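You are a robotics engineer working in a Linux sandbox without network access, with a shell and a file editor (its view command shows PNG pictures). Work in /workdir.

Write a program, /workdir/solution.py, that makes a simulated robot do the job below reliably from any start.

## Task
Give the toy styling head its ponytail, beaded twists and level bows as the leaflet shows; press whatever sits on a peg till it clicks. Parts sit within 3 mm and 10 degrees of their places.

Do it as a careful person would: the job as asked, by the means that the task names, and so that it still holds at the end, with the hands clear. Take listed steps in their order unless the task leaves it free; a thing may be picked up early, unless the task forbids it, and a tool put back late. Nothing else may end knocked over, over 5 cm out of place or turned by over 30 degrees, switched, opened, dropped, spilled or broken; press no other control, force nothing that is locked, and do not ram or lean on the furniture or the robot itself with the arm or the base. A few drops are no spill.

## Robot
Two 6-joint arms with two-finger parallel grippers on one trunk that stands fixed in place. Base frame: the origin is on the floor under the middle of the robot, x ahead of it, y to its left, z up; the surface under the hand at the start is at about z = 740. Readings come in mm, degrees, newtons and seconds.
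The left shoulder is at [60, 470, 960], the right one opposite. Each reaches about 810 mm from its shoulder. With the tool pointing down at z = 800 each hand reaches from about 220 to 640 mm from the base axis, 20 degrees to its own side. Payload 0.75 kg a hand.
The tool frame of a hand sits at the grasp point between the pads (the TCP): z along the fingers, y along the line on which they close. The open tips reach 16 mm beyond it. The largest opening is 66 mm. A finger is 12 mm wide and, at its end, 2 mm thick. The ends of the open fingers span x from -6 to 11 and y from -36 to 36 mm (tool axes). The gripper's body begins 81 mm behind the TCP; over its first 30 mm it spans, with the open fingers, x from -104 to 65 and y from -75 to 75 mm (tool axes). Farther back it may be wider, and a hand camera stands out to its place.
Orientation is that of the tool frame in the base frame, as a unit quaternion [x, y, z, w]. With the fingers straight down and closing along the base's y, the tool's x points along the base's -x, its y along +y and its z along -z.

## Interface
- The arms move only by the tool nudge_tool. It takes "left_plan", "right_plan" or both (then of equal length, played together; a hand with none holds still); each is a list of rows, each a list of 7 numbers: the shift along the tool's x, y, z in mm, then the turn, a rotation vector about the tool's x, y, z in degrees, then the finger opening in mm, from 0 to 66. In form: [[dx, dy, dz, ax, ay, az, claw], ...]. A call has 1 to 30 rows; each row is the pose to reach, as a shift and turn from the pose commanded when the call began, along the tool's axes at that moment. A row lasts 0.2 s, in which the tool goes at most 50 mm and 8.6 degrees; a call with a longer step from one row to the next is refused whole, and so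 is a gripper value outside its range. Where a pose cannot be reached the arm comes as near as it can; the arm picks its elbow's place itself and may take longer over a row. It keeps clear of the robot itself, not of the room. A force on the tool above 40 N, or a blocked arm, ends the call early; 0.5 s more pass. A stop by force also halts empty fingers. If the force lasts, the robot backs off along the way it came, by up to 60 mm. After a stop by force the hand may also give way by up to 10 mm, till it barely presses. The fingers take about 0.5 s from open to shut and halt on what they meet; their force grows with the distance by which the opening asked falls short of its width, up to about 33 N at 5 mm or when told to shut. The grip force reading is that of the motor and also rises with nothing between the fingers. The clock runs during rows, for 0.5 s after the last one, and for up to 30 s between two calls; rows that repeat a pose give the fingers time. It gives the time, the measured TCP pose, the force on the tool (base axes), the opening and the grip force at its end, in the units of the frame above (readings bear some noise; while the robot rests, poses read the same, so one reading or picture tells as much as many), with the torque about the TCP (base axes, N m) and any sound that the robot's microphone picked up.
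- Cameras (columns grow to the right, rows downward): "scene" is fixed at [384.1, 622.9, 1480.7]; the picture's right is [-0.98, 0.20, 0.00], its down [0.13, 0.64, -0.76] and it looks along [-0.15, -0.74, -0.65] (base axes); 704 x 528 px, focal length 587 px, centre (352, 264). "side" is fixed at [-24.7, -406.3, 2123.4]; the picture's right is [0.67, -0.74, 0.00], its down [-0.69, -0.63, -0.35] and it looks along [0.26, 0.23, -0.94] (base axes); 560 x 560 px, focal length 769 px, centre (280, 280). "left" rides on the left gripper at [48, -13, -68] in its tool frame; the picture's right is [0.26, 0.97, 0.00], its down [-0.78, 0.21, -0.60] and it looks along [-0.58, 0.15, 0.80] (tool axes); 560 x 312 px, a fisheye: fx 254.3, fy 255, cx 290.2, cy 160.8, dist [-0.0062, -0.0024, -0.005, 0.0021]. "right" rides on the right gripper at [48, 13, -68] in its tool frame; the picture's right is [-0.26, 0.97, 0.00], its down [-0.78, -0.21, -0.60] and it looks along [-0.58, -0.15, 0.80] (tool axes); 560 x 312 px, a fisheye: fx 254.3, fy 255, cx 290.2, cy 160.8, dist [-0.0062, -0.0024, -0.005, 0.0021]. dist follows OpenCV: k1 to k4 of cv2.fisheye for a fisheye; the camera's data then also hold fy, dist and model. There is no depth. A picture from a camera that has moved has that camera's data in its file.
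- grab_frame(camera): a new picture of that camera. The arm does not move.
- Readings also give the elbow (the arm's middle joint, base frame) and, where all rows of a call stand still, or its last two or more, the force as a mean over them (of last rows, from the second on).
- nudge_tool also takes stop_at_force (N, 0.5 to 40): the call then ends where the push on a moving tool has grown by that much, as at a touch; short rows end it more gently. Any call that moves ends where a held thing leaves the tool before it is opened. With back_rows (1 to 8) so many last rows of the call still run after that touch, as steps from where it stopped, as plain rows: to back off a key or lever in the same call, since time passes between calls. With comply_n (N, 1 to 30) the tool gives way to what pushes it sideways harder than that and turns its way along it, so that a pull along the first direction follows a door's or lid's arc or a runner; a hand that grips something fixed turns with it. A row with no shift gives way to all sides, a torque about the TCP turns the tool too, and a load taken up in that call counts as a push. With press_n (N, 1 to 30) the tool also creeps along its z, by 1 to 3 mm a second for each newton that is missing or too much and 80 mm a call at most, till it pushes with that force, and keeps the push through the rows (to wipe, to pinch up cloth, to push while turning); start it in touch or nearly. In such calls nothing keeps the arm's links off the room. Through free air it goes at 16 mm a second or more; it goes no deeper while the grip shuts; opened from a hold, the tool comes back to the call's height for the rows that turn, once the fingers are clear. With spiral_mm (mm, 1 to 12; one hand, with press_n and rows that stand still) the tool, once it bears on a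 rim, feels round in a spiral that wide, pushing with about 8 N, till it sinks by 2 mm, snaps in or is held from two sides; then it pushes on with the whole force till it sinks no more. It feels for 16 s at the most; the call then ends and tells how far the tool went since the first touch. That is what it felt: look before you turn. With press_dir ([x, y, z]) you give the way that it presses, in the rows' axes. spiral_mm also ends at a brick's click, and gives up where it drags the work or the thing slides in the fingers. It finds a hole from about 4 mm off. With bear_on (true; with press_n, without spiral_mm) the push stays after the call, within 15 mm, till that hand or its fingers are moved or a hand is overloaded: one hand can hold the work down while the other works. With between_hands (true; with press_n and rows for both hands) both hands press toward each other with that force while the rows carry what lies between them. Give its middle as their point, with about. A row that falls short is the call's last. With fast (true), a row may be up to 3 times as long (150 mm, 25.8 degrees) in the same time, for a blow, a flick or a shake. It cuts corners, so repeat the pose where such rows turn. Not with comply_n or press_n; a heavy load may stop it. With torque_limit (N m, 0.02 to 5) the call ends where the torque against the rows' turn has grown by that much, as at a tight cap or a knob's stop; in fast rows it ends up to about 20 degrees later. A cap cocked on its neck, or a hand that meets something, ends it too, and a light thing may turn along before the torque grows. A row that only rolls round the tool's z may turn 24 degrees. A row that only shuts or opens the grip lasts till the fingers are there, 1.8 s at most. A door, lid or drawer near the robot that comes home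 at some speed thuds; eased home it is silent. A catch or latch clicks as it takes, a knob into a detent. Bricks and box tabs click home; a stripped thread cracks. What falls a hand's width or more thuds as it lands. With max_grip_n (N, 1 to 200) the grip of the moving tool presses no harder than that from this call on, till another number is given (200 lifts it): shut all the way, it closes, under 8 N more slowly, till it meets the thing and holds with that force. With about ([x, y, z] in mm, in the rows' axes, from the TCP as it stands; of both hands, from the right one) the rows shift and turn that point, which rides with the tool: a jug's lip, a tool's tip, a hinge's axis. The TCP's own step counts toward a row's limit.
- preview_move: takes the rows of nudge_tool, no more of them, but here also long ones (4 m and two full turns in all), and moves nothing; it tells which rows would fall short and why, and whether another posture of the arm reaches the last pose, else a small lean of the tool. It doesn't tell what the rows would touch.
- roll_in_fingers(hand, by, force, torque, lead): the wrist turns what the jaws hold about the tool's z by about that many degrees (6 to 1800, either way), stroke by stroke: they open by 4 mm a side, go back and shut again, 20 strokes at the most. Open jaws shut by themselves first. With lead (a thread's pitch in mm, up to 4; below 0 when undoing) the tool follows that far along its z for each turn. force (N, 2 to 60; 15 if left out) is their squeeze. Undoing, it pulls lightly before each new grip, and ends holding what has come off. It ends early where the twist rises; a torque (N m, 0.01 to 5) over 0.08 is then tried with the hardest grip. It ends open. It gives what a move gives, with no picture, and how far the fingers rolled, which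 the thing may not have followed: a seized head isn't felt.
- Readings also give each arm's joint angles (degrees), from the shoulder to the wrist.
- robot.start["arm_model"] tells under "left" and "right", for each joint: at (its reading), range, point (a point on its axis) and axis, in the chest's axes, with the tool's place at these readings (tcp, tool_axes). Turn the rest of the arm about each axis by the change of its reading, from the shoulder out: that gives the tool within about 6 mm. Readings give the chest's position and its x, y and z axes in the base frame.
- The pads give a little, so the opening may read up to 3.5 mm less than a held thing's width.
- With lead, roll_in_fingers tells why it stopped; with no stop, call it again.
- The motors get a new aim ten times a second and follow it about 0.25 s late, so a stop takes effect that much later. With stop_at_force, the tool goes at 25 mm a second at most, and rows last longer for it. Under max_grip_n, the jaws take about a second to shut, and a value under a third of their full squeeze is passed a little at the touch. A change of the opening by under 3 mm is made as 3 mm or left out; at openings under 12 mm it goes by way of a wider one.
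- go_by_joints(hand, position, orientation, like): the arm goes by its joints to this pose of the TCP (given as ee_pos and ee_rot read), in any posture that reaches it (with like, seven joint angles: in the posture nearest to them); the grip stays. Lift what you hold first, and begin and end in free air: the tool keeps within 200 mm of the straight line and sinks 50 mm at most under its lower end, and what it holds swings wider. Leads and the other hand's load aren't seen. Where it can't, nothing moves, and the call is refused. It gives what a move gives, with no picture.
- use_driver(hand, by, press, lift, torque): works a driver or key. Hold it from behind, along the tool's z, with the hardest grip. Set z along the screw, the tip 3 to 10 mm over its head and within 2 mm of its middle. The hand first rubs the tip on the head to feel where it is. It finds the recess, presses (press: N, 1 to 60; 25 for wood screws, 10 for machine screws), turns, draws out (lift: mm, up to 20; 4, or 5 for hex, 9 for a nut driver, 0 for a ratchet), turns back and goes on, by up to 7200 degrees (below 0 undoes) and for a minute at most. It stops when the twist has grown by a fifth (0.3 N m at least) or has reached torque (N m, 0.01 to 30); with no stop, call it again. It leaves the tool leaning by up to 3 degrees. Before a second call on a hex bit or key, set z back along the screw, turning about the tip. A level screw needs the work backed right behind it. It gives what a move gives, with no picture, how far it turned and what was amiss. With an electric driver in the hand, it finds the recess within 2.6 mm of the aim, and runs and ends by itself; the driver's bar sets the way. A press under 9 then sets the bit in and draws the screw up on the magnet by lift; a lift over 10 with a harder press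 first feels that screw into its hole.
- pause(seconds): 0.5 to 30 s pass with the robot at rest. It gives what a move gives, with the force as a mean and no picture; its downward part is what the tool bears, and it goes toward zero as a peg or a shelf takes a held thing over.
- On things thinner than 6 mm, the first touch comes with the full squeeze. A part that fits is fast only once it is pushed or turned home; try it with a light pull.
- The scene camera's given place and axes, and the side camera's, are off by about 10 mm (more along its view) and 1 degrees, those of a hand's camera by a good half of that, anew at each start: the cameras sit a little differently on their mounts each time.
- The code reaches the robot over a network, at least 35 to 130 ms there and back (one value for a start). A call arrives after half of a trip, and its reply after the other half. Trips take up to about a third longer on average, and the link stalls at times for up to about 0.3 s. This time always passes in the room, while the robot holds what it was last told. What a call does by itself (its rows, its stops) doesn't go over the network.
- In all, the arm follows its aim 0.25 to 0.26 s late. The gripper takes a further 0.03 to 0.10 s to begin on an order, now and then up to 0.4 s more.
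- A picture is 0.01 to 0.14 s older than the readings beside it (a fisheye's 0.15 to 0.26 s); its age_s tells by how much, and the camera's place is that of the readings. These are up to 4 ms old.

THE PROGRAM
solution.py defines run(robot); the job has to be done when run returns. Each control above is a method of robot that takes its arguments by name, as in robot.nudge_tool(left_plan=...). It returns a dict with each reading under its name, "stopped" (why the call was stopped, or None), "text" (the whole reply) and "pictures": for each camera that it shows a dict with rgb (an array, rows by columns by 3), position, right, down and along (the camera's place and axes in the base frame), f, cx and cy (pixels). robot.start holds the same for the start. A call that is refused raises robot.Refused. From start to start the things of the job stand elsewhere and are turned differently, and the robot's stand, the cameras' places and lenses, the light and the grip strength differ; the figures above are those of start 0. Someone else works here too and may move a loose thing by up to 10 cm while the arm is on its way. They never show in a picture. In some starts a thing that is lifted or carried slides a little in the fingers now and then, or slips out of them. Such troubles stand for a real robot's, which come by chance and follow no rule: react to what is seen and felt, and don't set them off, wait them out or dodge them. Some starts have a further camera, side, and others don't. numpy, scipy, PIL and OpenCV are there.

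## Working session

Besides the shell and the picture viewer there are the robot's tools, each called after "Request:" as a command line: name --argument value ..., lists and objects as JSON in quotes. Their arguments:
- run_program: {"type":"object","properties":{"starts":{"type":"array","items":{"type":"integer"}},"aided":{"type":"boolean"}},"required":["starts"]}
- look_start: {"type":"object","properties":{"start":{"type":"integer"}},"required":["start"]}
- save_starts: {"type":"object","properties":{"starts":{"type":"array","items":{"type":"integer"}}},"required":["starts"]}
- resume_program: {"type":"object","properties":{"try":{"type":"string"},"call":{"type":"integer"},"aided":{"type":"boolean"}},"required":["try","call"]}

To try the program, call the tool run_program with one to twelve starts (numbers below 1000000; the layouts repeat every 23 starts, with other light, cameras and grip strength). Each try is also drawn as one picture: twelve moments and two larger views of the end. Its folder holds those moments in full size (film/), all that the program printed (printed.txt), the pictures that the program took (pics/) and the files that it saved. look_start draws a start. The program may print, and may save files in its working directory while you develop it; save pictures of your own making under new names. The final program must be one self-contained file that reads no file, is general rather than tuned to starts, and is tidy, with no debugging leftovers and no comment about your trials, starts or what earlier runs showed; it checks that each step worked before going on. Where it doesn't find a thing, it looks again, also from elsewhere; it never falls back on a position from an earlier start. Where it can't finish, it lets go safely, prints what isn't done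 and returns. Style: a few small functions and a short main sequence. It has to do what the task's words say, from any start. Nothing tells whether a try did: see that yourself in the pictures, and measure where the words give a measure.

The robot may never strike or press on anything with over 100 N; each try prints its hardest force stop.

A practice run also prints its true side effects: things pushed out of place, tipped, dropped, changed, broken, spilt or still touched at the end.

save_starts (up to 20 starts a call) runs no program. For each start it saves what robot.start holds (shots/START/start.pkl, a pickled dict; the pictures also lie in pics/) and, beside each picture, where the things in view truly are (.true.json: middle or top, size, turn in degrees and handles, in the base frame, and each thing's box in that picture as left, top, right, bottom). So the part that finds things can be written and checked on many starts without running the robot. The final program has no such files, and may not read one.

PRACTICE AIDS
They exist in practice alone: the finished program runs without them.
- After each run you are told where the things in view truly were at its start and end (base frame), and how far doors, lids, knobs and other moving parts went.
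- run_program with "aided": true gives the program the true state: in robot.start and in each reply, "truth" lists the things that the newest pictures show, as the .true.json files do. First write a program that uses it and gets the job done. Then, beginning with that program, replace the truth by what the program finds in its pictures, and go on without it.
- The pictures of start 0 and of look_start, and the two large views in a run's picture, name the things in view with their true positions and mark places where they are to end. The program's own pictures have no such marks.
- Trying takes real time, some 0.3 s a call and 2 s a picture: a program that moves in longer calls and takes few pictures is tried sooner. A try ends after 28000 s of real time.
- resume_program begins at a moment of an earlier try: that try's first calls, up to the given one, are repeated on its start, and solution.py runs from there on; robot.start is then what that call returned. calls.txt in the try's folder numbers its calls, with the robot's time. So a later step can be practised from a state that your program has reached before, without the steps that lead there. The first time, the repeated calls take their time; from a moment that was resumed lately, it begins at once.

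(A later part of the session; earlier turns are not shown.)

View /workdir/runs/003_start2/pics/000_scene.png

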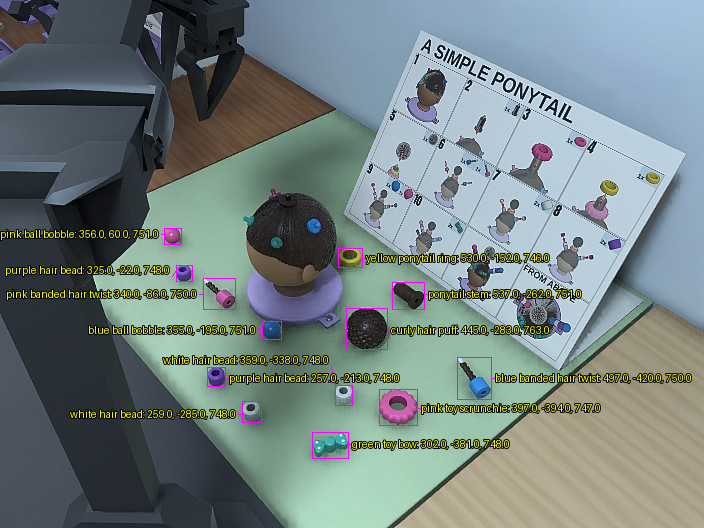

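```bash
cd /workdir; cat > lay.py <<'E'
import json,glob,numpy as np
def truth(i):
    out={}
    for f in glob.glob(f'shots/{i}/pics/*.true.json'):
        for t in json.load(open(f))['things']:
            out[(t['name'],tuple(t['centre']))]=t
    return list(out.values())
if __name__=='__main__':
    for i in range(26):
        T=truth(i)
        print(i,len(T),' '.join(f"{''.join(w[:2] for w in t['name'].split())}({t['centre'][0]:.0f},{t['centre'][1]:.0f},{t['centre'][2]:.0f}|{t['yaw']:.0f},{t['tilt']})" for t in sorted(T,key=lambda t:t['name'])))
E
python3 lay.py
```

```text
0 14 blbabo(348,-4,751|139,0) blbahatw(430,-347,750|-166,90) cuhapu(384,-245,763|-83,0) grtobo(523,153,748|-62,0) grtobo(356,-359,748|78,0) pibabo(435,192,751|39,0) pibahatw(365,158,750|-110,90) pitosc(296,-195,747|-14,0) post(479,-156,751|-60,95) puhabe(262,87,748|-123,0) puhabe(237,-44,748|88,0) whhabe(263,-292,748|105,0) whhabe(310,126,748|135,0) yepori(496,11,746|81,0)
1 14 blbabo(256,-383,751|-114,0) blbahatw(521,-451,750|12,90) cuhapu(479,-291,763|-54,0) grtobo(440,45,748|-95,0) grtobo(505,-204,748|-14,0) pibabo(511,-50,751|-136,0) pibahatw(601,115,750|-148,90) pitosc(327,-355,747|97,0) post(381,28,751|-150,95) puhabe(299,107,748|-12,0) puhabe(350,-245,748|-167,0) whhabe(462,-364,748|-8,0) whhabe(255,-59,748|-142,0) yepori(316,-191,746|-83,0)
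2 14 blbabo(355,-195,751|-14,0) blbahatw(497,-420,750|73,90) cuhapu(445,-283,763|-85,0) grtobo(501,-28,748|-160,0) grtobo(302,-381,748|-22,0) pibabo(356,60,751|162,0) pibahatw(340,-86,750|92,90) pitosc(397,-394,747|-177,0) post(537,-262,751|179,95) puhabe(325,-22,748|-63,0) puhabe(257,-213,748|156,0) whhabe(359,-338,748|147,0) whhabe(259,-285,748|-79,0) yepori(530,-152,746|33,0)
3 14 blbabo(390,-95,751|152,0) blbahatw(501,-112,750|98,90) cuhapu(578,-50,763|-94,0) grtobo(321,135,748|-131,0) grtobo(421,-37,748|13,0) pibabo(534,227,751|-84,0) pibahatw(563,54,750|152,90) pitosc(375,229,747|-88,0) post(514,24,751|-104,96) puhabe(354,-8,748|-101,0) puhabe(353,-201,748|-128,0) whhabe(582,-193,748|47,0) whhabe(412,291,748|6,0) yepori(556,326,746|-93,0)
4 14 blbabo(557,-88,751|-94,0) blbahatw(337,81,750|144,90) cuhapu(408,-154,763|-121,0) grtobo(365,200,748|-104,0) grtobo(438,-243,748|-25,0) pibabo(279,156,751|15,0) pibahatw(578,273,750|33,90) pitosc(265,-75,747|134,0) post(431,189,751|-155,95) puhabe(308,109,748|-87,0) puhabe(307,-272,748|114,0) whhabe(505,-223,748|-169,0) whhabe(488,135,748|52,0) yepori(309,221,746|-120,0)
5 14 blbabo(370,6,751|-129,0) blbahatw(453,-399,750|173,90) cuhapu(573,-226,763|136,0) grtobo(350,-102,748|28,0) grtobo(289,-53,748|113,0) pibabo(476,14,751|-168,0) pibahatw(583,-23,750|-15,90) pitosc(406,-210,747|-171,0) post(588,46,751|-34,95) puhabe(614,134,748|92,0) puhabe(463,-319,748|33,0) whhabe(403,-297,748|143,0) whhabe(351,125,748|-2,0) yepori(440,64,746|93,0)
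6 14 blbabo(442,-299,751|-112,0) blbahatw(462,-368,750|50,90) cuhapu(480,-25,763|56,0) grtobo(365,33,748|-167,0) grtobo(200,-220,748|-155,0) pibabo(556,122,751|-5,0) pibahatw(369,82,750|164,90) pitosc(282,19,747|-44,0) post(361,161,751|-56,95) puhabe(283,131,748|40,0) puhabe(263,-169,748|16,0) whhabe(276,-353,748|-135,0) whhabe(472,-187,748|-46,0) yepori(524,52,746|-1,0)
7 14 blbabo(389,-223,751|-125,0) blbahatw(537,-132,750|118,90) cuhapu(305,-115,763|-17,0) grtobo(514,60,748|27,0) grtobo(468,-361,748|52,0) pibabo(451,212,751|134,0) pibahatw(491,-213,750|108,90) pitosc(399,-298,747|-86,0) post(379,135,751|134,95) puhabe(337,-271,748|108,0) puhabe(491,144,748|127,0) whhabe(501,-284,748|78,0) whhabe(363,62,748|128,0) yepori(300,198,746|-158,0)
8 14 blbabo(338,-101,751|151,0) blbahatw(498,-163,750|-9,90) cuhapu(322,-23,763|-102,0) grtobo(498,89,748|-101,0) grtobo(511,-228,748|114,0) pibabo(410,70,751|-102,0) pibahatw(557,184,750|94,90) pitosc(315,-325,747|-86,0) post(362,243,751|148,95) puhabe(479,253,748|85,0) puhabe(300,-239,748|152,0) whhabe(541,28,748|120,0) whhabe(388,131,748|-54,0) yepori(361,-155,746|100,0)
9 14 blbabo(340,-180,751|-169,0) blbahatw(529,-387,750|11,90) cuhapu(406,-327,763|130,0) grtobo(384,-234,748|-77,0) grtobo(322,-345,748|-128,0) pibabo(561,166,751|-109,0) pibahatw(527,-266,750|101,90) pitosc(308,-275,747|100,0) post(523,100,751|143,95) puhabe(296,40,748|-74,0) puhabe(304,-109,748|-65,0) whhabe(552,-201,748|171,0) whhabe(498,-200,748|146,0) yepori(261,-18,746|153,0)
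10 14 blbabo(561,-82,751|87,0) blbahatw(405,-70,750|-12,90) cuhapu(538,-223,763|-15,0) grtobo(450,-135,748|-151,0) grtobo(426,-228,748|-29,0) pibabo(349,171,751|22,0) pibahatw(502,266,750|41,90) pitosc(382,-159,747|90,0) post(370,106,751|167,95) puhabe(441,183,748|131,0) puhabe(305,-24,748|-96,0) whhabe(357,41,748|5,0) whhabe(388,293,748|106,0) yepori(597,200,746|157,0)
11 14 blbabo(322,-88,751|-15,0) blbahatw(411,-414,750|24,90) cuhapu(263,-422,763|128,0) grtobo(534,-226,748|-131,0) grtobo(430,-335,748|21,0) pibabo(468,101,751|-108,0) pibahatw(399,-54,750|-171,90) pitosc(309,-151,747|-171,0) post(497,-280,751|-96,95) puhabe(265,-282,748|-87,0) puhabe(462,7,748|-87,0) whhabe(338,-260,748|3,0) whhabe(365,35,748|-130,0) yepori(298,46,746|151,0)
12 14 blbabo(596,-59,751|43,0) blbahatw(304,-344,750|-10,90) cuhapu(521,-234,763|-122,0) grtobo(360,-205,748|4,0) grtobo(448,-356,748|52,0) pibabo(513,103,751|-27,0) pibahatw(359,219,750|-103,90) pitosc(429,-286,747|30,0) post(568,93,751|12,95) puhabe(425,-226,748|92,0) puhabe(342,-117,748|-164,0) whhabe(529,-310,748|121,0) whhabe(567,-166,748|109,0) yepori(586,168,746|82,0)
13 14 blbabo(512,-366,751|-122,0) blbahatw(567,-322,750|0,90) cuhapu(325,-360,763|168,0) grtobo(327,-108,748|172,0) grtobo(380,-159,748|-130,0) pibabo(641,187,751|133,0) pibahatw(349,-52,750|156,90) pitosc(401,-258,747|-68,0) post(463,197,751|124,95) puhabe(536,33,748|-48,0) puhabe(493,-266,748|-141,0) whhabe(535,-264,748|-170,0) whhabe(415,27,748|72,0) yepori(385,160,746|78,0)
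14 15 blbabo(446,-368,751|21,0) blbahatw(347,-251,750|-141,90) cuhapu(511,-325,763|-100,0) grtobo(539,-183,748|37,0) grtobo(355,-333,748|147,0) le(681,-285,873|-90,0) pibabo(327,-97,751|-47,0) pibahatw(417,119,750|-105,90) pitosc(299,30,747|-16,0) post(521,-249,751|-89,95) puhabe(302,-144,748|174,0) puhabe(288,-33,748|131,0) whhabe(276,-87,748|155,0) whhabe(436,-11,748|-93,0) yepori(366,-32,746|-141,0)
15 15 blbabo(453,-70,751|163,0) blbahatw(281,-312,750|-72,90) cuhapu(444,-282,763|-163,0) grtobo(301,-25,748|-29,0) grtobo(457,-178,748|-102,0) le(637,-226,873|-90,0) pibabo(448,12,751|-122,0) pibahatw(319,-216,750|-44,90) pitosc(223,-234,747|-162,0) post(445,93,751|50,95) puhabe(315,29,748|-31,0) puhabe(349,-315,748|-13,0) whhabe(246,-408,748|-167,0) whhabe(211,116,748|6,0) yepori(265,-126,746|174,0)
16 16 blbabo(539,-102,751|72,0) blbahatw(371,-137,750|-10,90) cuhapu(471,-281,763|-149,0) flchdr(398,647,780|-87,0) grtobo(509,217,748|0,0) grtobo(246,-262,748|-49,0) grmipo(503,622,790|90,0) pibabo(301,81,751|42,0) pibahatw(330,335,750|137,90) pitosc(278,-184,747|68,0) post(351,194,751|30,95) puhabe(358,131,748|-152,0) puhabe(524,18,748|-157,0) whhabe(374,-63,748|153,0) whhabe(287,200,748|-21,0) yepori(527,144,746|-120,0)
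17 15 blbabo(406,70,751|120,0) blbahatw(394,-160,750|-40,90) cuhapu(456,-286,763|19,0) grtobo(612,82,748|-2,0) grtobo(299,-179,748|-68,0) le(666,-172,873|-93,0) pibabo(467,194,751|-88,0) pibahatw(502,112,750|99,90) pitosc(359,-239,747|-165,0) post(507,-160,751|-132,95) puhabe(312,-68,748|-11,0) puhabe(533,-103,748|93,0) whhabe(301,15,748|-169,0) whhabe(254,-54,748|27,0) yepori(296,87,746|143,0)
18 15 blbabo(479,-423,751|-30,0) blbahatw(397,-437,750|-150,90) cuhapu(458,-260,763|-150,0) grtobo(381,-43,748|106,0) grtobo(438,-361,748|18,0) le(737,-276,873|-90,0) pibabo(553,-12,751|-114,0) pibahatw(462,58,750|-135,90) pitosc(326,-198,747|-135,0) post(330,-273,751|-131,95) puhabe(342,-118,748|29,0) puhabe(551,-373,748|59,0) whhabe(575,-266,748|28,0) whhabe(557,-174,748|-122,0) yepori(313,81,746|143,0)
19 14 blbabo(501,-458,751|-107,0) blbahatw(443,-364,750|-170,90) cuhapu(279,-177,763|55,0) grtobo(502,-45,748|-175,0) grtobo(490,-290,748|153,0) pibabo(279,-66,751|-139,0) pibahatw(388,101,750|-139,90) pitosc(333,-322,747|170,0) post(275,52,751|-158,95) puhabe(349,-18,748|-24,0) puhabe(329,-414,748|77,0) whhabe(325,-256,748|148,0) whhabe(554,-227,748|-134,0) yepori(416,5,746|72,0)
20 16 blbabo(353,-276,751|-153,0) blbahatw(406,-169,750|-15,90) cuhapu(499,-224,763|39,0) flchdr(398,547,780|-87,0) grtobo(248,82,748|67,0) grtobo(458,-320,748|-179,0) grmipo(503,522,790|90,0) pibabo(461,95,751|-140,0) pibahatw(288,-112,750|-87,90) pitosc(290,-184,747|-172,0) post(472,156,751|19,95) puhabe(329,107,748|-18,0) puhabe(401,-215,748|-166,0) whhabe(531,-117,748|-66,0) whhabe(395,132,748|77,0) yepori(402,77,746|51,0)
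21 14 blbabo(316,168,751|61,0) blbahatw(461,-61,750|-101,90) cuhapu(424,172,763|-14,0) grtobo(518,141,748|158,0) grtobo(355,-61,748|-104,0) pibabo(316,22,751|113,0) pibahatw(438,340,750|85,90) pitosc(368,-184,747|6,0) post(309,-35,751|1,95) puhabe(259,94,748|75,0) puhabe(464,-100,748|-60,0) whhabe(542,5,748|154,0) whhabe(549,275,748|62,0) yepori(422,256,746|-23,0)
22 15 blbabo(430,-398,751|41,0) blbahatw(410,-333,750|-29,90) cuhapu(282,-177,763|-40,0) grtobo(445,-26,748|-157,0) grtobo(529,-225,748|79,0) le(668,-259,873|-93,0) pibabo(292,6,751|132,0) pibahatw(514,-99,750|-15,90) pitosc(300,-297,747|-115,0) post(372,41,751|130,95) puhabe(418,124,748|-28,0) puhabe(360,-23,748|113,0) whhabe(477,-291,748|40,0) whhabe(452,48,748|-60,0) yepori(279,-58,746|28,0)
23 15 blbabo(348,-4,751|139,0) blbahatw(429,-347,750|-166,90) cuhapu(384,-246,763|-83,0) grtobo(523,153,748|-62,0) grtobo(355,-359,748|78,0) le(635,-236,873|-90,0) pibabo(435,192,751|39,0) pibahatw(365,158,750|-110,90) pitosc(296,-195,747|-14,0) post(479,-156,751|-60,95) puhabe(262,87,748|-123,0) puhabe(237,-44,748|88,0) whhabe(262,-292,748|105,0) whhabe(310,126,748|135,0) yepori(496,11,746|81,0)
24 14 blbabo(256,-383,751|-114,0) blbahatw(521,-451,750|12,90) cuhapu(479,-291,763|-54,0) grtobo(440,45,748|-95,0) grtobo(505,-204,748|-14,0) pibabo(511,-50,751|-136,0) pibahatw(601,115,750|-148,90) pitosc(327,-355,747|97,0) post(381,28,751|-150,95) puhabe(299,107,748|-12,0) puhabe(350,-245,748|-167,0) whhabe(462,-364,748|-8,0) whhabe(255,-59,748|-142,0) yepori(316,-191,746|-83,0)
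25 14 blbabo(355,-195,751|-14,0) blbahatw(497,-420,750|73,90) cuhapu(445,-283,763|-85,0) grtobo(501,-28,748|-160,0) grtobo(302,-381,748|-22,0) pibabo(356,60,751|162,0) pibahatw(340,-86,750|92,90) pitosc(397,-394,747|-177,0) post(537,-262,751|179,95) puhabe(325,-22,748|-63,0) puhabe(257,-213,748|156,0) whhabe(359,-338,748|147,0) whhabe(259,-285,748|-79,0) yepori(530,-152,746|33,0)
```

```bash
cd /workdir; cat > explib.py <<'E'
import numpy as np, cv2, time, pickle
from scipy.spatial.transform import Rotation as Rot
def unit(v):
    v=np.asarray(v,float); return v/np.linalg.norm(v)
def frame(z,x):
    z=unit(z); x=np.asarray(x,float); x=unit(x-z*(x@z)); return np.c_[x,np.cross(z,x),z]
class R_:
    def __init__(s,robot):
        s.r=robot; s.last=robot.start; s.log=[]
    def pose(s,h):
        return np.array(s.last[h+'_ee_pos']), Rot.from_quat(s.last[h+'_ee_rot']).as_matrix()
    def keep(s,rep,tag=''):
        if 'left_ee_pos' in rep: s.last=rep
        s.log.append((tag,{k:v for k,v in rep.items()}))
        return rep
    def move(s,h,p,R,gap=66,hold=1,step=40,**kw):
        p0,R0=s.pose(h)
        d=R0.T@(np.asarray(p,float)-p0); w=np.degrees(Rot.from_matrix(R0.T@R).as_rotvec())
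        n=int(max(1,np.ceil(np.linalg.norm(d)/step),np.ceil(np.linalg.norm(w)/8)))
        rows=[[*(d*i/n),*(w*i/n),gap] for i in range(1,n+1)]; rows+= [rows[-1]]*hold
        t=time.time()
        rep=s.r.nudge_tool(**{h+'_plan':[[float(x) for x in r] for r in rows]},**kw)
        s.keep(rep,'move '+h)
        p1,R1=s.pose(h)
        print('move',h,np.round(p),'err',np.round(p1-p,1),np.round(np.degrees(Rot.from_matrix(R1@R.T).as_rotvec()),1),'F',rep[h+'_contact_force'],'stop',rep['stopped'],list(rep.get('pictures',{})),round(time.time()-t,1))
        return rep
    def grab(s,c):
        t=time.time()
        rep=s.r.grab_frame(camera=c); s.keep(rep,'grab '+c)
        return rep
    def save(s):
        pickle.dump(s.log,open('log.pkl','wb'))
def cam_pose(h,campos,look,up):
    """tool pose that puts the hand camera at campos, looking at look, with picture-up near up"""
    sg=1 if h=='left' else -1
    c=np.array([48,-13*sg,-68.]); a=unit([-.58,.15*sg,.8]); r=unit([.26*sg,.97,0]); d=np.cross(a,r)
    Rt=np.c_[r,d,a]
    A=unit(np.asarray(look,float)-campos); D=-np.asarray(up,float); D=unit(D-A*(D@A))
    Rw=np.c_[np.cross(D,A),D,A]
    R=Rw@Rt.T
    return campos-R@c,R
E
cat explib.py > solution.py; cat >> solution.py <<'E'
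def run(robot):
    s=R_(robot)
    D=frame([0,0,-1],[-1,0,0])
    rep=s.move('left',[264,250,1050],D)
    print(rep['text']); print(rep.keys())
    rep=s.move('right',[330,-100,1000],D)
    print(rep['text'])
    rep=s.grab('right'); print(rep['text'], rep.keys())
    print(robot.preview_move(right_plan=[[0,0,50,0,0,0,66]]))
    s.move('right',[400,-100,960],D)
    s.grab('right')
    s.move('right',[400,-140,1050],frame([1,0,-1.2],[-1,0,-1]))
    s.grab('right')
    rep=robot.pause(seconds=1); print(rep['text'])
    s.save()
E
```

```text
(no output)
```

Request:
run_program --starts '[0]' --aided true

```text
start 0: the program ran to its end; ended at 8 s after 9 calls; force stops 0; side effects: none; picture: runs/004_start0/film.png
truly, at the start (base frame, mm): pink toy scrunchie middle [296.0, -195.0, 747.0], turned -14.0 degrees; yellow ponytail ring middle [496.0, 11.0, 746.0], turned 81.0 degrees; white hair bead middle [263.0, -292.0, 748.0], turned 105.0 degrees; purple hair bead middle [262.0, 87.0, 748.0], turned -123.0 degrees; white hair bead middle [310.0, 126.0, 748.0], turned 135.0 degrees; purple hair bead middle [237.0, -44.0, 748.0], turned 88.0 degrees; ponytail stem middle [479.0, -156.0, 751.0], turned -60.0 degrees; curly hair puff middle [384.0, -245.0, 763.0], turned -83.0 degrees; pink banded hair twist middle [365.0, 158.0, 750.0], turned -110.0 degrees; pink ball bobble middle [435.0, 192.0, 751.0], turned 39.0 degrees; blue banded hair twist middle [430.0, -347.0, 750.0], turned -166.0 degrees; blue ball bobble middle [348.0, -4.0, 751.0], turned 139.0 degrees; green toy bow middle [523.0, 153.0, 748.0], turned -62.0 degrees; green toy bow middle [356.0, -359.0, 748.0], turned 78.0 degrees
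truly, at the end (base frame, mm): pink toy scrunchie middle [296.0, -195.0, 747.0], turned -14.0 degrees; yellow ponytail ring middle [496.0, 11.0, 746.0], turned 81.0 degrees; white hair bead middle [263.0, -292.0, 748.0], turned 105.0 degrees; purple hair bead middle [262.0, 87.0, 748.0], turned -123.0 degrees; white hair bead middle [310.0, 126.0, 748.0], turned 135.0 degrees; purple hair bead middle [237.0, -44.0, 748.0], turned 88.0 degrees; ponytail stem middle [479.0, -156.0, 751.0], turned -60.0 degrees; curly hair puff middle [384.0, -245.0, 763.0], turned -83.0 degrees; pink banded hair twist middle [365.0, 158.0, 750.0], turned -110.0 degrees; pink ball bobble middle [435.0, 192.0, 751.0], turned 39.0 degrees; blue banded hair twist middle [430.0, -347.0, 750.0], turned -166.0 degrees; blue ball bobble middle [348.0, -4.0, 751.0], turned 139.0 degrees; green toy bow middle [523.0, 153.0, 748.0], turned -62.0 degrees; green toy bow middle [356.0, -359.0, 748.0], turned 78.0 degrees; leaflet middle [635.0, -236.0, 873.0], turned -90.0 degrees; floral chest drawer middle [348.0, 497.0, 780.0], turned -87.0 degrees
ilt': 0, 'foot_top_z': [740.0, 755.0]}, {'name': 'ponytail stem', 'centre': [479.0, -156.0, 751.0], 'size': [27.0, 26.0, 48.0], 'yaw': -60.0, 'tilt': 95, 'foot_top_z': [736.0, 766.0]}, {'name': 'curly hair puff', 'centre': [384.0, -245.0, 763.0], 'size': [54.0, 54.0, 47.0], 'yaw': -83.0, 'tilt': 0, 'foot_top_z': [740.0, 787.0]}, {'name': 'pink banded hair twist', 'centre': [365.0, 158.0, 750.0], 'size': [21.0, 21.0, 60.0], 'yaw': -110.0, 'tilt': 90, 'foot_top_z': [740.0, 761.0]}, {'name': 'pink ball bobble', 'centre': [435.0, 192.0, 751.0], 'size': [25.0, 25.0, 22.0], 'yaw': 39.0, 'tilt': 0, 'foot_top_z': [740.0, 761.0]}, {'name': 'blue banded hair twist',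 'centre': [430.0, -347.0, 750.0], 'size': [21.0, 21.0, 60.0], 'yaw': -166.0, 'tilt': 90, 'foot_top_z': [740.0, 761.0]}, {'name': 'blue ball bobble', 'centre': [348.0, -4.0, 751.0], 'size': [25.0, 25.0, 22.0], 'yaw': 139.0, 'tilt': 0, 'foot_top_z': [740.0, 761.0]}, {'name': 'green toy bow', 'centre': [523.0, 153.0, 748.0], 'size': [39.0, 18.0, 16.0], 'yaw': -62.0, 'tilt': 0, 'foot_top_z': [740.0, 755.0]}, {'name': 'green toy bow', 'centre': [356.0, -359.0, 748.0], 'size': [39.0, 18.0, 16.0], 'yaw': 78.0, 'tilt': 0, 'foot_top_z': [740.0, 755.0]}, {'name': 'floral chest drawer', 'centre': [348.0, 497.0, 780.0], 'size': [54.0, 44.0, 80.0], 'yaw': -87.0, 'tilt': 0, 'foot_top_z': [740.0, 820.0]}, {'name': 'leaflet', 'centre': [635.0, -236.0, 873.0], 'size': [420.0, 193.0, 265.0], 'yaw': -90.0, 'tilt': 0, 'foot_top_z': [740.0, 1005.0]}], 'pictures': {}}
move right [ 400 -100  960] err [-3.  -3.2 -4.6] [-0.5  0.6 -0.3] F [-9.0, -9.9, -1.9] stop None [] 0.8
move right [ 400 -140 1050] err [ 3.5  1.8 -7.1] [-0.4  0.5 -0.2] F [8.2, 11.1, 2.2] stop None [] 1.1
t: 8.1
left_ee_pos: [264.0, 249.5, 1049.1]
left_ee_rot: [0.001, 1.0, 0.002, -0.004]
left_contact_force: [5.6, -6.4, 3.7]
left_mean force: [5.66, -6.74, 3.37]
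left_ft_torque: [0.26, 0.12, 0.03]
left_finger_gap: 66.0
left_grip_force: 0.1
left_joint angles: [47.0, -10.8, 0.0, 104.0, 0.3, 87.3, 46.8]
left_elbow: [62.1, 468.0, 1265.9]
right_ee_pos: [403.4, -138.2, 1042.9]
right_ee_rot: [0.0, 0.942, -0.004, 0.336]
right_contact_force: [8.1, 11.8, 2.3]
right_mean force: [7.27, 11.07, 1.92]
right_ft_torque: [-0.14, 0.15, -0.15]
right_finger_gap: 66.0
right_grip_force: 0.1
right_joint angles: [57.0, 8.3, 0.0, 91.5, -37.2, 62.3, 69.4]
right_elbow: [116.1, -384.9, 1248.0]
chest position: [-0.0, -0.1, 960.1]
chest axes: [[1.0, 0.0, 0.0], [0.0, 1.0, 0.0], [0.0, 0.0, 1.0]]
```

```bash
cd /workdir; ls -R runs/004_start0; cut -c1-400 runs/004_start0/printed.txt | head -120; cat runs/004_start0/calls.txt | cut -c1-200
```

```text
runs/004_start0:
calls.txt
film
film.png
log.pkl
pics
printed.txt
solution.py

runs/004_start0/film:
00_0s.png
01_0s.png
02_0s.png
03_6s.png
04_6s.png
05_6s.png
06_6s.png
07_6s.png
08_6s.png
09_8s.png
10_8s.png
11_8s.png

runs/004_start0/pics:
000_left.json
000_left.png
000_right.json
000_right.png
000_scene.json
000_scene.png
000_side.json
000_side.png
003_right.json
003_right.png
006_right.json
006_right.png
009_right.json
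009_right.png
move left [ 264  250 1050] err [-0.1 -0.7 -0.9] [ 0.3  0.5 -0.2] F [5.7, -6.8, 4.0] stop None [] 0.8
t: 1.6
left_ee_pos: [263.9, 249.3, 1049.1]
left_ee_rot: [0.002, 1.0, 0.003, -0.004]
left_contact_force: [5.7, -6.8, 4.0]
left_ft_torque: [0.24, 0.14, -0.04]
left_finger_gap: 66.0
left_grip_force: 0.1
left_joint angles: [47.1, -10.7, 0.0, 103.9, 0.2, 87.4, 46.9]
left_elbow: [62.1, 468.0, 1265.9]
right_ee_pos: [270.7, -99.8, 1065.7]
right_ee_rot: [-0.003, 1.0, -0.007, -0.004]
right_contact_force: [-1.4, -2.5, -1.9]
right_ft_torque: [0.19, 0.0, 0.02]
right_finger_gap: 66.0
right_grip_force: 0.1
right_joint angles: [60.3, 14.0, 0.0, 70.5, 0.0, 96.4, 59.9]
right_elbow: [124.9, -357.2, 1237.0]
left joints allow a turn about the tool's z of: [220.0, -120.0]
chest position: [-0.0, -0.1, 960.1]
chest axes: [[1.0, 0.0, 0.0], [0.0, 1.0, 0.0], [0.0, 0.0, 1.0]]
dict_keys(['stopped', 'text', 't', 'left_ee_pos', 'left_ee_rot', 'left_contact_force', 'left_ft_torque', 'left_finger_gap', 'left_grip_force', 'left_joint angles', 'left_elbow', 'right_ee_pos', 'right_ee_rot', 'right_contact_force', 'right_ft_torque', 'right_finger_gap', 'right_grip_force', 'right_joint angles', 'right_elbow', "left joints allow a turn about the tool's z of", 'chest position', 'ch
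move right [ 330 -100 1000] err [0.  1.3 5.6] [ 0.6 -0.3  0.2] F [0.4, 2.2, 3.7] stop None [] 0.7
t: 3.0
left_ee_pos: [264.0, 249.5, 1049.1]
left_ee_rot: [0.001, 1.0, 0.002, -0.004]
left_contact_force: [6.0, -7.2, 3.4]
left_ft_torque: [0.27, 0.13, 0.03]
left_finger_gap: 66.0
left_grip_force: 0.0
left_joint angles: [47.0, -10.8, 0.0, 104.0, 0.3, 87.3, 46.8]
left_elbow: [62.1, 468.0, 1265.9]
right_ee_pos: [330.0, -98.7, 1005.6]
right_ee_rot: [-0.002, 1.0, 0.005, 0.003]
right_contact_force: [0.4, 2.2, 3.7]
right_ft_torque: [-0.22, 0.2, -0.02]
right_finger_gap: 66.0
right_grip_force: 0.0
right_joint angles: [54.0, 19.7, 0.0, 73.5, 0.1, 86.2, 53.7]
right_elbow: [153.1, -342.8, 1222.3]
right joints allow a turn about the tool's z of: [120.0, -220.0]
chest position: [-0.0, -0.1, 960.1]
chest axes: [[1.0, 0.0, 0.0], [0.0, 1.0, 0.0], [0.0, 0.0, 1.0]]
taken dict_keys(['stopped', 'text', 'taken', 'truth', 'pictures'])
{'stopped': None, 'text': 'every row is in reach', 'every row is in reach': '', 'truth': [{'name': 'pink toy scrunchie', 'centre': [296.0, -195.0, 747.0], 'size': [45.0, 43.0, 15.0], 'yaw': -14.0, 'tilt': 0, 'foot_top_z': [740.0, 755.0]}, {'name': 'yellow ponytail ring', 'centre': [496.0, 11.0, 746.0], 'size': [34.0, 32.0, 12.0], 'yaw': 81.0, 'tilt': 0, 'foot_top_z': [740.0, 752.0]}, {'name': 'whi
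move right [ 400 -100  960] err [-3.  -3.2 -4.6] [-0.5  0.6 -0.3] F [-9.0, -9.9, -1.9] stop None [] 0.8
move right [ 400 -140 1050] err [ 3.5  1.8 -7.1] [-0.4  0.5 -0.2] F [8.2, 11.1, 2.2] stop None [] 1.1
t: 8.1
left_ee_pos: [264.0, 249.5, 1049.1]
left_ee_rot: [0.001, 1.0, 0.002, -0.004]
left_contact_force: [5.6, -6.4, 3.7]
left_mean force: [5.66, -6.74, 3.37]
left_ft_torque: [0.26, 0.12, 0.03]
left_finger_gap: 66.0
left_grip_force: 0.1
left_joint angles: [47.0, -10.8, 0.0, 104.0, 0.3, 87.3, 46.8]
left_elbow: [62.1, 468.0, 1265.9]
right_ee_pos: [403.4, -138.2, 1042.9]
right_ee_rot: [0.0, 0.942, -0.004, 0.336]
right_contact_force: [8.1, 11.8, 2.3]
right_mean force: [7.27, 11.07, 1.92]
right_ft_torque: [-0.14, 0.15, -0.15]
right_finger_gap: 66.0
right_grip_force: 0.1
right_joint angles: [57.0, 8.3, 0.0, 91.5, -37.2, 62.3, 69.4]
right_elbow: [116.1, -384.9, 1248.0]
chest position: [-0.0, -0.1, 960.1]
chest axes: [[1.0, 0.0, 0.0], [0.0, 1.0, 0.0], [0.0, 0.0, 1.0]]
1 1.6 s nudge_tool
2 3.0 s nudge_tool
3 3.0 s grab_frame
4 3.1 s preview_move
5 4.4 s nudge_tool
6 4.5 s grab_frame
7 6.5 s nudge_tool
8 6.5 s grab_frame
9 8.1 s pause
```

```bash
cd /workdir; cat > mont.py <<'E'
import sys,cv2,numpy as np
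def mont(files,out,cols=2,scale=1.0,crop=None,label=True):
    ims=[]
    for f in files:
        im=cv2.imread(f) if isinstance(f,str) else f
        if crop: im=im[crop[1]:crop[3],crop[0]:crop[2]]
        im=cv2.resize(im,None,fx=scale,fy=scale,interpolation=cv2.INTER_CUBIC if scale>1 else cv2.INTER_AREA)
        if label and isinstance(f,str): cv2.putText(im,f.split('/')[-1][:-4],(3,14),0,.5,(0,255,255),1)
        ims.append(im)
    H=max(i.shape[0] for i in ims);W=max(i.shape[1] for i in ims)
    ims=[cv2.copyMakeBorder(i,0,H-i.shape[0],0,W-i.shape[1],cv2.BORDER_CONSTANT) for i in ims]
    while len(ims)%cols: ims.append(np.zeros_like(ims[0]))
    cv2.imwrite(out,np.vstack([np.hstack(ims[i:i+cols]) for i in range(0,len(ims),cols)]))
if __name__=='__main__':
    a=sys.argv[1:]; crop=None
    if a[2].count(',')==3: crop=list(map(int,a.pop(2).split(',')))
    mont(a[2:],'v/a.png',int(a[0]),float(a[1]),crop)
E
python3 mont.py 1 1.7 runs/004_start0/pics/00[369]_right.png
```

```text
(no output)
```

View /workdir/v/a.png

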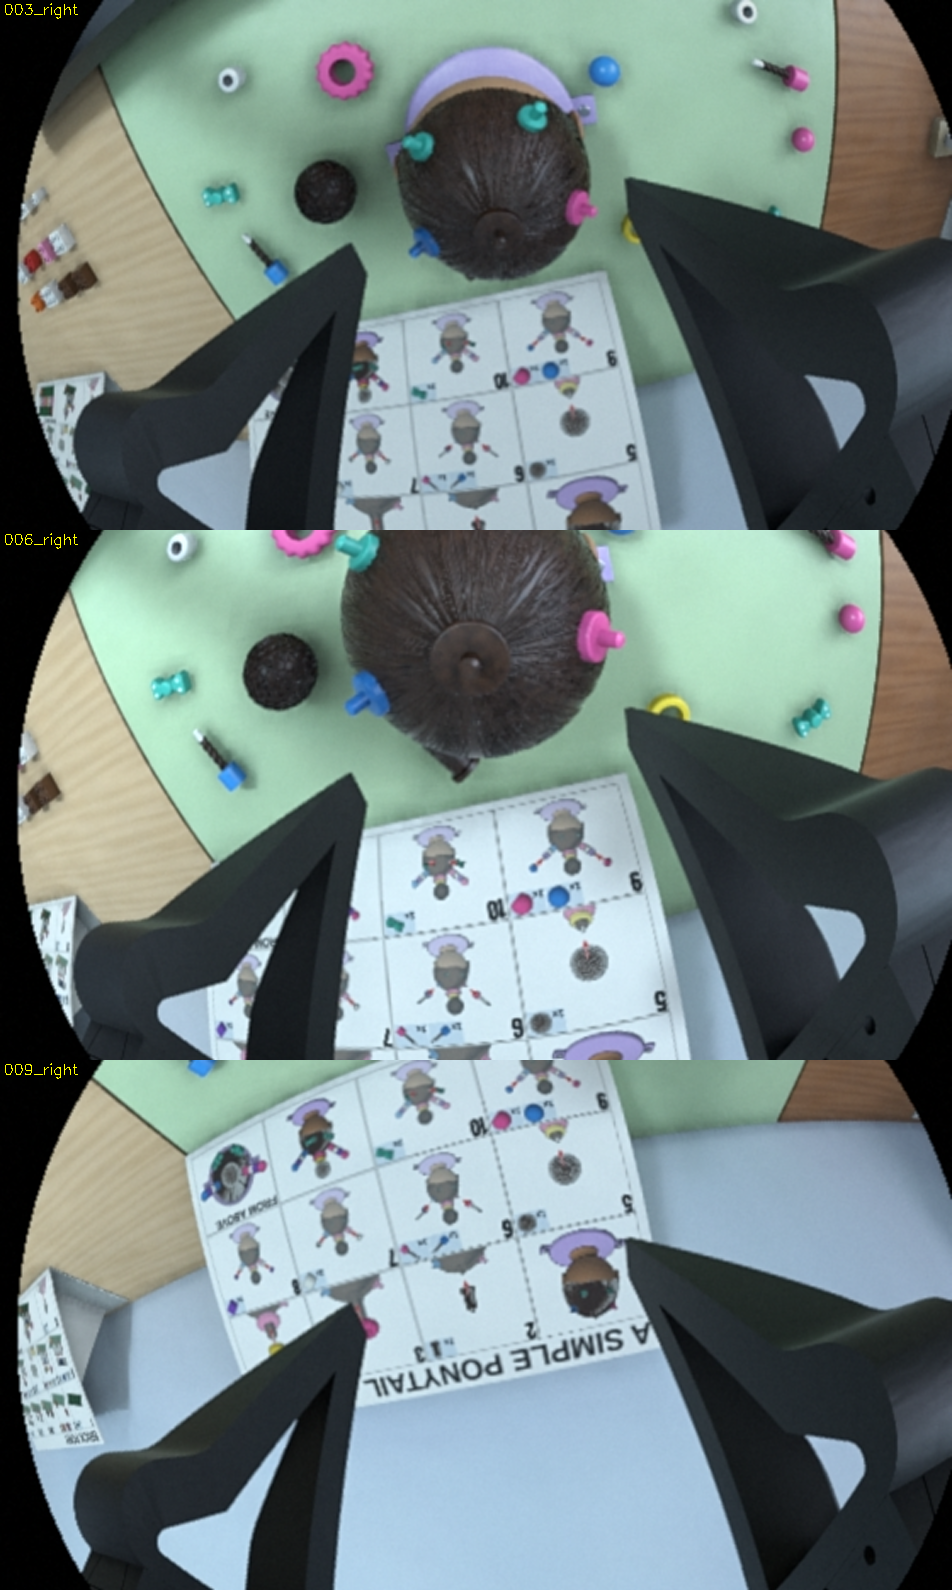

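```bash
cd /workdir; cat > explib.py <<'E'
import numpy as np, cv2, time, pickle
from scipy.spatial.transform import Rotation as Rot
SG={'left':-1,'right':1}
LIM=np.radians([[-175,175],[-104,70],[2,178],[-175,175],[-105,126],[-175,175]])
def unit(v):
    v=np.asarray(v,float); return v/np.linalg.norm(v)
def frame(z,x):
    z=unit(z); x=np.asarray(x,float); x=unit(x-z*(x@z)); return np.c_[x,np.cross(z,x),z]
def Rz(a): c,s=np.cos(a),np.sin(a); return np.array([[c,-s,0],[s,c,0],[0,0,1.]])
def Ry(a): c,s=np.cos(a),np.sin(a); return np.array([[c,0,s],[0,1.,0],[-s,0,c]])
def Rx(a): c,s=np.cos(a),np.sin(a); return np.array([[1.,0,0],[0,c,-s],[0,s,c]])
def rv(R): return Rot.from_matrix(R).as_rotvec()
def ex(w): return Rot.from_rotvec(w).as_matrix()
def chain(h,q):
    s=SG[h]; S=np.array([60,-470.*s,960])
    R0=Rz(s*q[0]); R1=R0@Ry(q[1]); E=S+R1@[60,0,300]; R2=R1@Ry(q[2]); W=E+R2[:,2]*300
    R3=R2@Rz(s*q[3]); R4=R3@Ry(q[4]); R5=R4@Rz(s*q[5]); p=W+R5[:,2]*199.7
    pts=np.array([S,S,E,W,W,W]); ax=np.array([[0,0,s],R0[:,1],R0[:,1],s*R2[:,2],R3[:,1],s*R4[:,2]])
    return p,R5,pts,ax
def fk(h,q): return chain(h,q)[:2]
def jac(h,q):
    p,R,pts,ax=chain(h,q); return np.vstack([np.cross(ax,p-pts).T,ax.T])
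def ik(h,p,R,near=None):
    s=SG[h]; W=np.asarray(p,float)-R[:,2]*199.7-[60,-470.*s,960]
    q0=s*np.arctan2(W[1],W[0]); r=np.hypot(W[0],W[1]); d=np.hypot(r,W[2]); a=np.hypot(60,300); o=np.arctan2(60,300)
    c=(d*d-a*a-300**2)/(2*a*300)
    if abs(c)>1: return None
    e=np.arccos(c); q2=e+o; q1=np.arctan2(r,W[2])-np.arctan2(300*np.sin(e),a+300*np.cos(e))-o
    M=(Rz(s*q0)@Ry(q1+q2)).T@R; out=[]
    for f in (1,-1):
        q4=f*np.arccos(np.clip(M[2,2],-1,1)); q3=s*np.arctan2(f*M[1,2],f*M[0,2]); q5=s*np.arctan2(f*M[2,1],-f*M[2,0])
        q=np.array([q0,q1,q2,q3,q4,q5])
        if (q>LIM[:,0]).all() and (q<LIM[:,1]).all(): out.append(q)
    if not out: return None
    if near is None: near=np.array([0,0,0,0,1.5,0])
    return min(out,key=lambda q:np.abs(q-near).sum())
def jq(rep,h): return np.radians(np.delete(rep[h+'_joint angles'],2))
class R_:
    def __init__(s,robot):
        s.r=robot; s.last=robot.start; s.log=[]; s.cmd={h:s.pose(h) for h in SG}; s.gap={h:66 for h in SG}
    def pose(s,h):
        return np.array(s.last[h+'_ee_pos']), Rot.from_quat(s.last[h+'_ee_rot']).as_matrix()
    def keep(s,rep,tag=''):
        if 'left_ee_pos' in rep: s.last=rep
        s.log.append(dict(tag=tag,rep={k:v for k,v in rep.items()},last={k:v for k,v in s.last.items() if k not in('pictures','truth')},cmd=dict(s.cmd)))
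        return rep
    def say(s,h,rep,tag):
        p1,R1=s.pose(h); p,R=s.cmd[h]
        print(len(s.log),tag,h,np.round(p),'err',np.round(p1-p,1),np.round(np.degrees(rv(R1@R.T)),1),'F',rep[h+'_contact_force'],'gap',rep[h+'_finger_gap'],rep[h+'_grip_force'],'stop',rep['stopped'],[l for l in rep['text'].split('\n') if not l.startswith(('left','right','chest','t:'))])
    def path(s,h,poses,gap=None,**kw):
        if gap is not None: s.gap[h]=gap
        p0,R0=s.cmd[h]
        rows=[[float(x) for x in [*(R0.T@(p-p0)),*np.degrees(rv(R0.T@R)),s.gap[h]]] for p,R in poses]
        rep=s.r.nudge_tool(**{h+'_plan':rows},**kw)
        s.cmd[h]=poses[-1]; s.keep(rep,'move '+h); s.say(h,rep,'move'); return rep
    def move(s,h,p,R,gap=None,hold=1,step=40,**kw):
        p0,R0=s.cmd[h]; d=np.asarray(p,float)-p0; w=rv(R0.T@R)
        n=int(max(1,np.ceil(np.linalg.norm(d)/step),np.ceil(np.degrees(np.linalg.norm(w))/8)))
        P=[(p0+d*i/n,R0@ex(w*i/n)) for i in range(1,n+1)]
        return s.path(h,P+[P[-1]]*hold,gap,**kw)
    def goj(s,h,p,R,q=None):
        if q is None: q=ik(h,p,R)
        if q is None: print('no ik',h,np.round(p)); return None
        try: rep=s.r.go_by_joints(hand=h,position=[float(x) for x in p],orientation=[float(x) for x in Rot.from_matrix(R).as_quat()],like=[float(x) for x in np.insert(np.degrees(q),2,0)])
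        except s.r.Refused as e: print('refused',e); return None
        s.cmd[h]=(np.asarray(p,float),R); s.keep(rep,'goj '+h); s.say(h,rep,'goj'); return rep
    def grab(s,c):
        return s.keep(s.r.grab_frame(camera=c),'grab '+c)
    def save(s):
        pickle.dump(s.log,open('log.pkl','wb'))
def cam_pose(h,campos,look,up):
    sg=-SG[h]; campos=np.asarray(campos,float)
    c=np.array([48,-13*sg,-68.]); a=unit([-.58,.15*sg,.8]); r=unit([.26*sg,.97,0]); r=unit(r-a*(r@a)); d=np.cross(a,r)
    Rt=np.c_[r,d,a]
    A=unit(np.asarray(look,float)-campos); D=-np.asarray(up,float); D=unit(D-A*(D@A))
    R=np.c_[np.cross(D,A),D,A]@Rt.T
    return campos-R@c,R
E
cat > t1.py <<'E'
from explib import *
L=pickle.load(open('runs/004_start0/log.pkl','rb'))
for t,r in L:
    if 'left_ee_pos' in r:
        for h in SG:
            q=jq(r,h); p,R=fk(h,q); Rr=Rot.from_quat(r[h+'_ee_rot']).as_matrix()
            print(h,np.round(p-r[h+'_ee_pos'],1),np.round(np.degrees(rv(R.T@Rr)),2),np.round(np.degrees(ik(h,r[h+'_ee_pos'],Rr,q)-q),2))
for i in range(0,26,3):
  s=pickle.load(open(f'shots/{i}/start.pkl','rb'))
  for h in SG:
    P=s['pictures'][h]; R=Rot.from_quat(s[h+'_ee_rot']).as_matrix()
    print(i,h,np.round(R.T@(P['position']-s[h+'_ee_pos']),1),np.round(R.T@P['right'],3),np.round(R.T@P['along'],3),P['f'],P['fy'],P['cx'],P['cy'],P['dist'],P['rgb'].shape, s['arm_model'][h]['point'][1])
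E
python3 t1.py
```

```text
left [ 0.3 -0.   0.4] [-0.04 -0.1   0.04] [ 0.1  -0.06  0.14 -0.1  -0.11  0.06]
right [ 0.5  0.1 -0. ] [0.02 0.01 0.06] [ 0.05 -0.05  0.06 -0.    0.01  0.11]
left [0.2 0.  0.4] [-0.07 -0.1  -0.07] [ 0.11 -0.03  0.11 -0.12 -0.09  0.18]
right [-0.3  0.4  0.2] [-0.03 -0.07  0.06] [-0.05 -0.08  0.15 -0.04 -0.14  0.02]
left [0.2 0.  0.4] [-0.07 -0.1  -0.07] [ 0.11 -0.03  0.11 -0.12 -0.09  0.18]
right [ 0.5 -0.1  0.1] [ 0.08 -0.05 -0.08] [ 0.08 -0.04  0.08 -0.09 -0.02  0.01]
left [0.2 0.  0.4] [-0.07 -0.1  -0.07] [ 0.11 -0.03  0.11 -0.12 -0.09  0.18]
right [ 0.4  0.  -0.3] [-0.09  0.01  0.03] [ 0.02 -0.11  0.07  0.06 -0.04  0.  ]
0 left [ 46.5 -11.  -66.9] [0.255 0.967 0.   ] [-0.577  0.152  0.802] 254.3 255.0 290.2 160.8 [-0.0062 -0.0024 -0.005   0.0021] (312, 560, 3) [60.0, 470.0, 0.0]
0 right [ 46.9  12.2 -68.1] [-0.256  0.967  0.001] [-0.577 -0.154  0.802] 254.3 255.0 290.2 160.8 [-0.0062 -0.0024 -0.005   0.0021] (312, 560, 3) [60.0, -470.0, 0.0]
3 left [ 46.7 -11.  -67. ] [0.255 0.967 0.001] [-0.575  0.151  0.804] 254.3 255.0 290.2 160.8 [-0.0062 -0.0024 -0.005   0.0021] (312, 560, 3) [60.0, 470.0, 0.0]
3 right [ 47.1  12.1 -67.8] [-0.257  0.966  0.002] [-0.575 -0.154  0.803] 254.3 255.0 290.2 160.8 [-0.0062 -0.0024 -0.005   0.0021] (312, 560, 3) [60.0, -470.0, 0.0]
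6 left [ 46.6 -11.3 -66.8] [0.258 0.966 0.   ] [-0.576  0.154  0.803] 254.3 255.0 290.2 160.8 [-0.0062 -0.0024 -0.005   0.0021] (312, 560, 3) [60.0, 470.0, 0.0]
6 right [ 47.3  12.1 -68.1] [-0.256  0.967 -0.   ] [-0.579 -0.153  0.801] 254.3 255.0 290.2 160.8 [-0.0062 -0.0024 -0.005   0.0021] (312, 560, 3) [60.0, -470.0, 0.0]
9 left [ 46.7 -11.  -66.8] [0.257 0.966 0.001] [-0.577  0.153  0.802] 254.3 255.0 290.2 160.8 [-0.0062 -0.0024 -0.005   0.0021] (312, 560, 3) [60.0, 470.0, 0.0]
9 right [ 47.2  12.1 -68.1] [-0.255  0.967  0.002] [-0.577 -0.154  0.802] 254.3 255.0 290.2 160.8 [-0.0062 -0.0024 -0.005   0.0021] (312, 560, 3) [60.0, -470.0, 0.0]
12 left [ 46.5 -11.  -67.1] [ 0.257  0.967 -0.001] [-0.577  0.154  0.802] 254.3 255.0 290.2 160.8 [-0.0062 -0.0024 -0.005   0.0021] (312, 560, 3) [60.0, 470.0, 0.0]
12 right [ 47.1  12.2 -68.1] [-0.257  0.966 -0.   ] [-0.577 -0.153  0.802] 254.3 255.0 290.2 160.8 [-0.0062 -0.0024 -0.005   0.0021] (312, 560, 3) [60.0, -470.0, 0.0]
15 left [ 46.5 -11.4 -66.8] [ 0.258  0.966 -0.   ] [-0.576  0.154  0.803] 254.3 255.0 290.2 160.8 [-0.0062 -0.0024 -0.005   0.0021] (312, 560, 3) [60.0, 470.0, 0.0]
15 right [ 47.   12.3 -67.9] [-0.256  0.967  0.001] [-0.576 -0.153  0.803] 254.3 255.0 290.2 160.8 [-0.0062 -0.0024 -0.005   0.0021] (312, 560, 3) [60.0, -470.0, 0.0]
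18 left [ 46.7 -11.3 -66.7] [0.257 0.966 0.001] [-0.577  0.153  0.802] 254.3 255.0 290.2 160.8 [-0.0062 -0.0024 -0.005   0.0021] (312, 560, 3) [60.0, 470.0, 0.0]
18 right [ 47.2  12.4 -67.9] [-0.256  0.967 -0.002] [-0.578 -0.151  0.802] 254.3 255.0 290.2 160.8 [-0.0062 -0.0024 -0.005   0.0021] (312, 560, 3) [60.0, -470.0, 0.0]
21 left [ 46.5 -11.1 -66.8] [0.256 0.967 0.   ] [-0.575  0.153  0.804] 254.3 255.0 290.2 160.8 [-0.0062 -0.0024 -0.005   0.0021] (312, 560, 3) [60.0, 470.0, 0.0]
21 right [ 47.2  12.2 -68. ] [-0.257  0.966  0.003] [-0.575 -0.155  0.804] 254.3 255.0 290.2 160.8 [-0.0062 -0.0024 -0.005   0.0021] (312, 560, 3) [60.0, -470.0, 0.0]
24 left [ 46.6 -11.2 -67. ] [0.255 0.967 0.003] [-0.578  0.15   0.802] 254.3 255.0 290.2 160.8 [-0.0062 -0.0024 -0.005   0.0021] (312, 560, 3) [60.0, 470.0, 0.0]
24 right [ 46.9  12.4 -68.4] [-0.257  0.966  0.001] [-0.577 -0.155  0.802] 254.3 255.0 290.2 160.8 [-0.0062 -0.0024 -0.005   0.0021] (312, 560, 3) [60.0, -470.0, 0.0]
```

```bash
cd /workdir; cat > e2.py <<'E'
HC=np.array([400,-110,840.])
def body(p,R):
    P=[[0,y,16] for y in(-36,0,36)]+[[0,y,-30] for y in(-45,45)]+[[x,y,z] for x in(-104,-20,65) for y in(-75,0,75) for z in(-81,-115)]+[[x,y,-200] for x in (-50,50) for y in(-50,50)]
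    return p+np.array(P)@R.T
def clear(h,p,R,m=15):
    q=ik(h,p,R)
    if q is None: return False
    B=body(p,R)
    if B[:,2].min()<790+m: return False
    if (np.linalg.norm(B-HC,axis=1)<80+m).any(): return False
    if ((B[:,0]>530+(B[:,2]-740)*.73-m-10)&(B[:,2]<1020)).any() or (B[:,0]>700).any(): return False
    if ((B[:,0]<200)&(B[:,2]<860)).any(): return False
    return True
def views(h,rng,n):
    out=[]
    while len(out)<n:
        az=rng.uniform(0,2*np.pi); el=np.radians(rng.uniform(15,89)); d=rng.uniform(160,260)
        u=np.array([np.cos(az)*np.cos(el),np.sin(az)*np.cos(el),np.sin(el)])
        p,R=cam_pose(h,HC+u*d,HC,rng.normal(size=3))
        p,R=cam_pose(h,HC+u*d,HC+R@[-.78,0,-.6]*d*.22,-R@[-.78,-.21*SG[h],-.6])
        if clear(h,p,R):
            q=ik(h,p,R)
            if abs(q[3])<1.6 and q[4]>.3 and abs(q[5])<2.7: out.append((p,R,q))
    o=[min(out,key=lambda a:a[2][5])]
    out=[a for a in out if a is not o[0]]
    while out:
        k=min(range(len(out)),key=lambda i:np.abs(out[i][2]-o[-1][2]).sum()); o.append(out.pop(k))
    return o
def run(robot):
    s=R_(robot); rng=np.random.default_rng(0)
    D=frame([0,0,-1],[-1,0,0])
    for h in ('right','left'):
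        o='left' if h=='right' else 'right'
        s.goj(o,[250,-330*SG[o],1100],D)
        for p,R,q in views(h,rng,22):
            p0,R0=s.cmd[h]
            up=lambda p,R: p-R[:,2]*50+[0,0,50]
            if np.linalg.norm(p0-HC)<200: s.move(h,up(p0,R0),R0,hold=0)
            if s.goj(h,up(p,R),R) is None: continue
            s.move(h,p,R,hold=1); s.grab(h)
        p0,R0=s.cmd[h]; s.move(h,up(p0,R0),R0,hold=0)
        s.goj(h,[250,-330*SG[h],1100],D)
    s.grab('scene')
    h='right'; s.goj(h,[380,-120,1000],D)
    for ax in range(3):
        for d in [1,1,1,1,1,1,1,1,-1,-1,-1,-1,-1,-1,-1,-1,-1,-1]:
            p,R=s.cmd[h]; s.move(h,p+np.eye(3)[ax]*d*1.5,R,hold=0)
    s.save()
E
cat explib.py e2.py > solution.py
```

```text
(no output)
```

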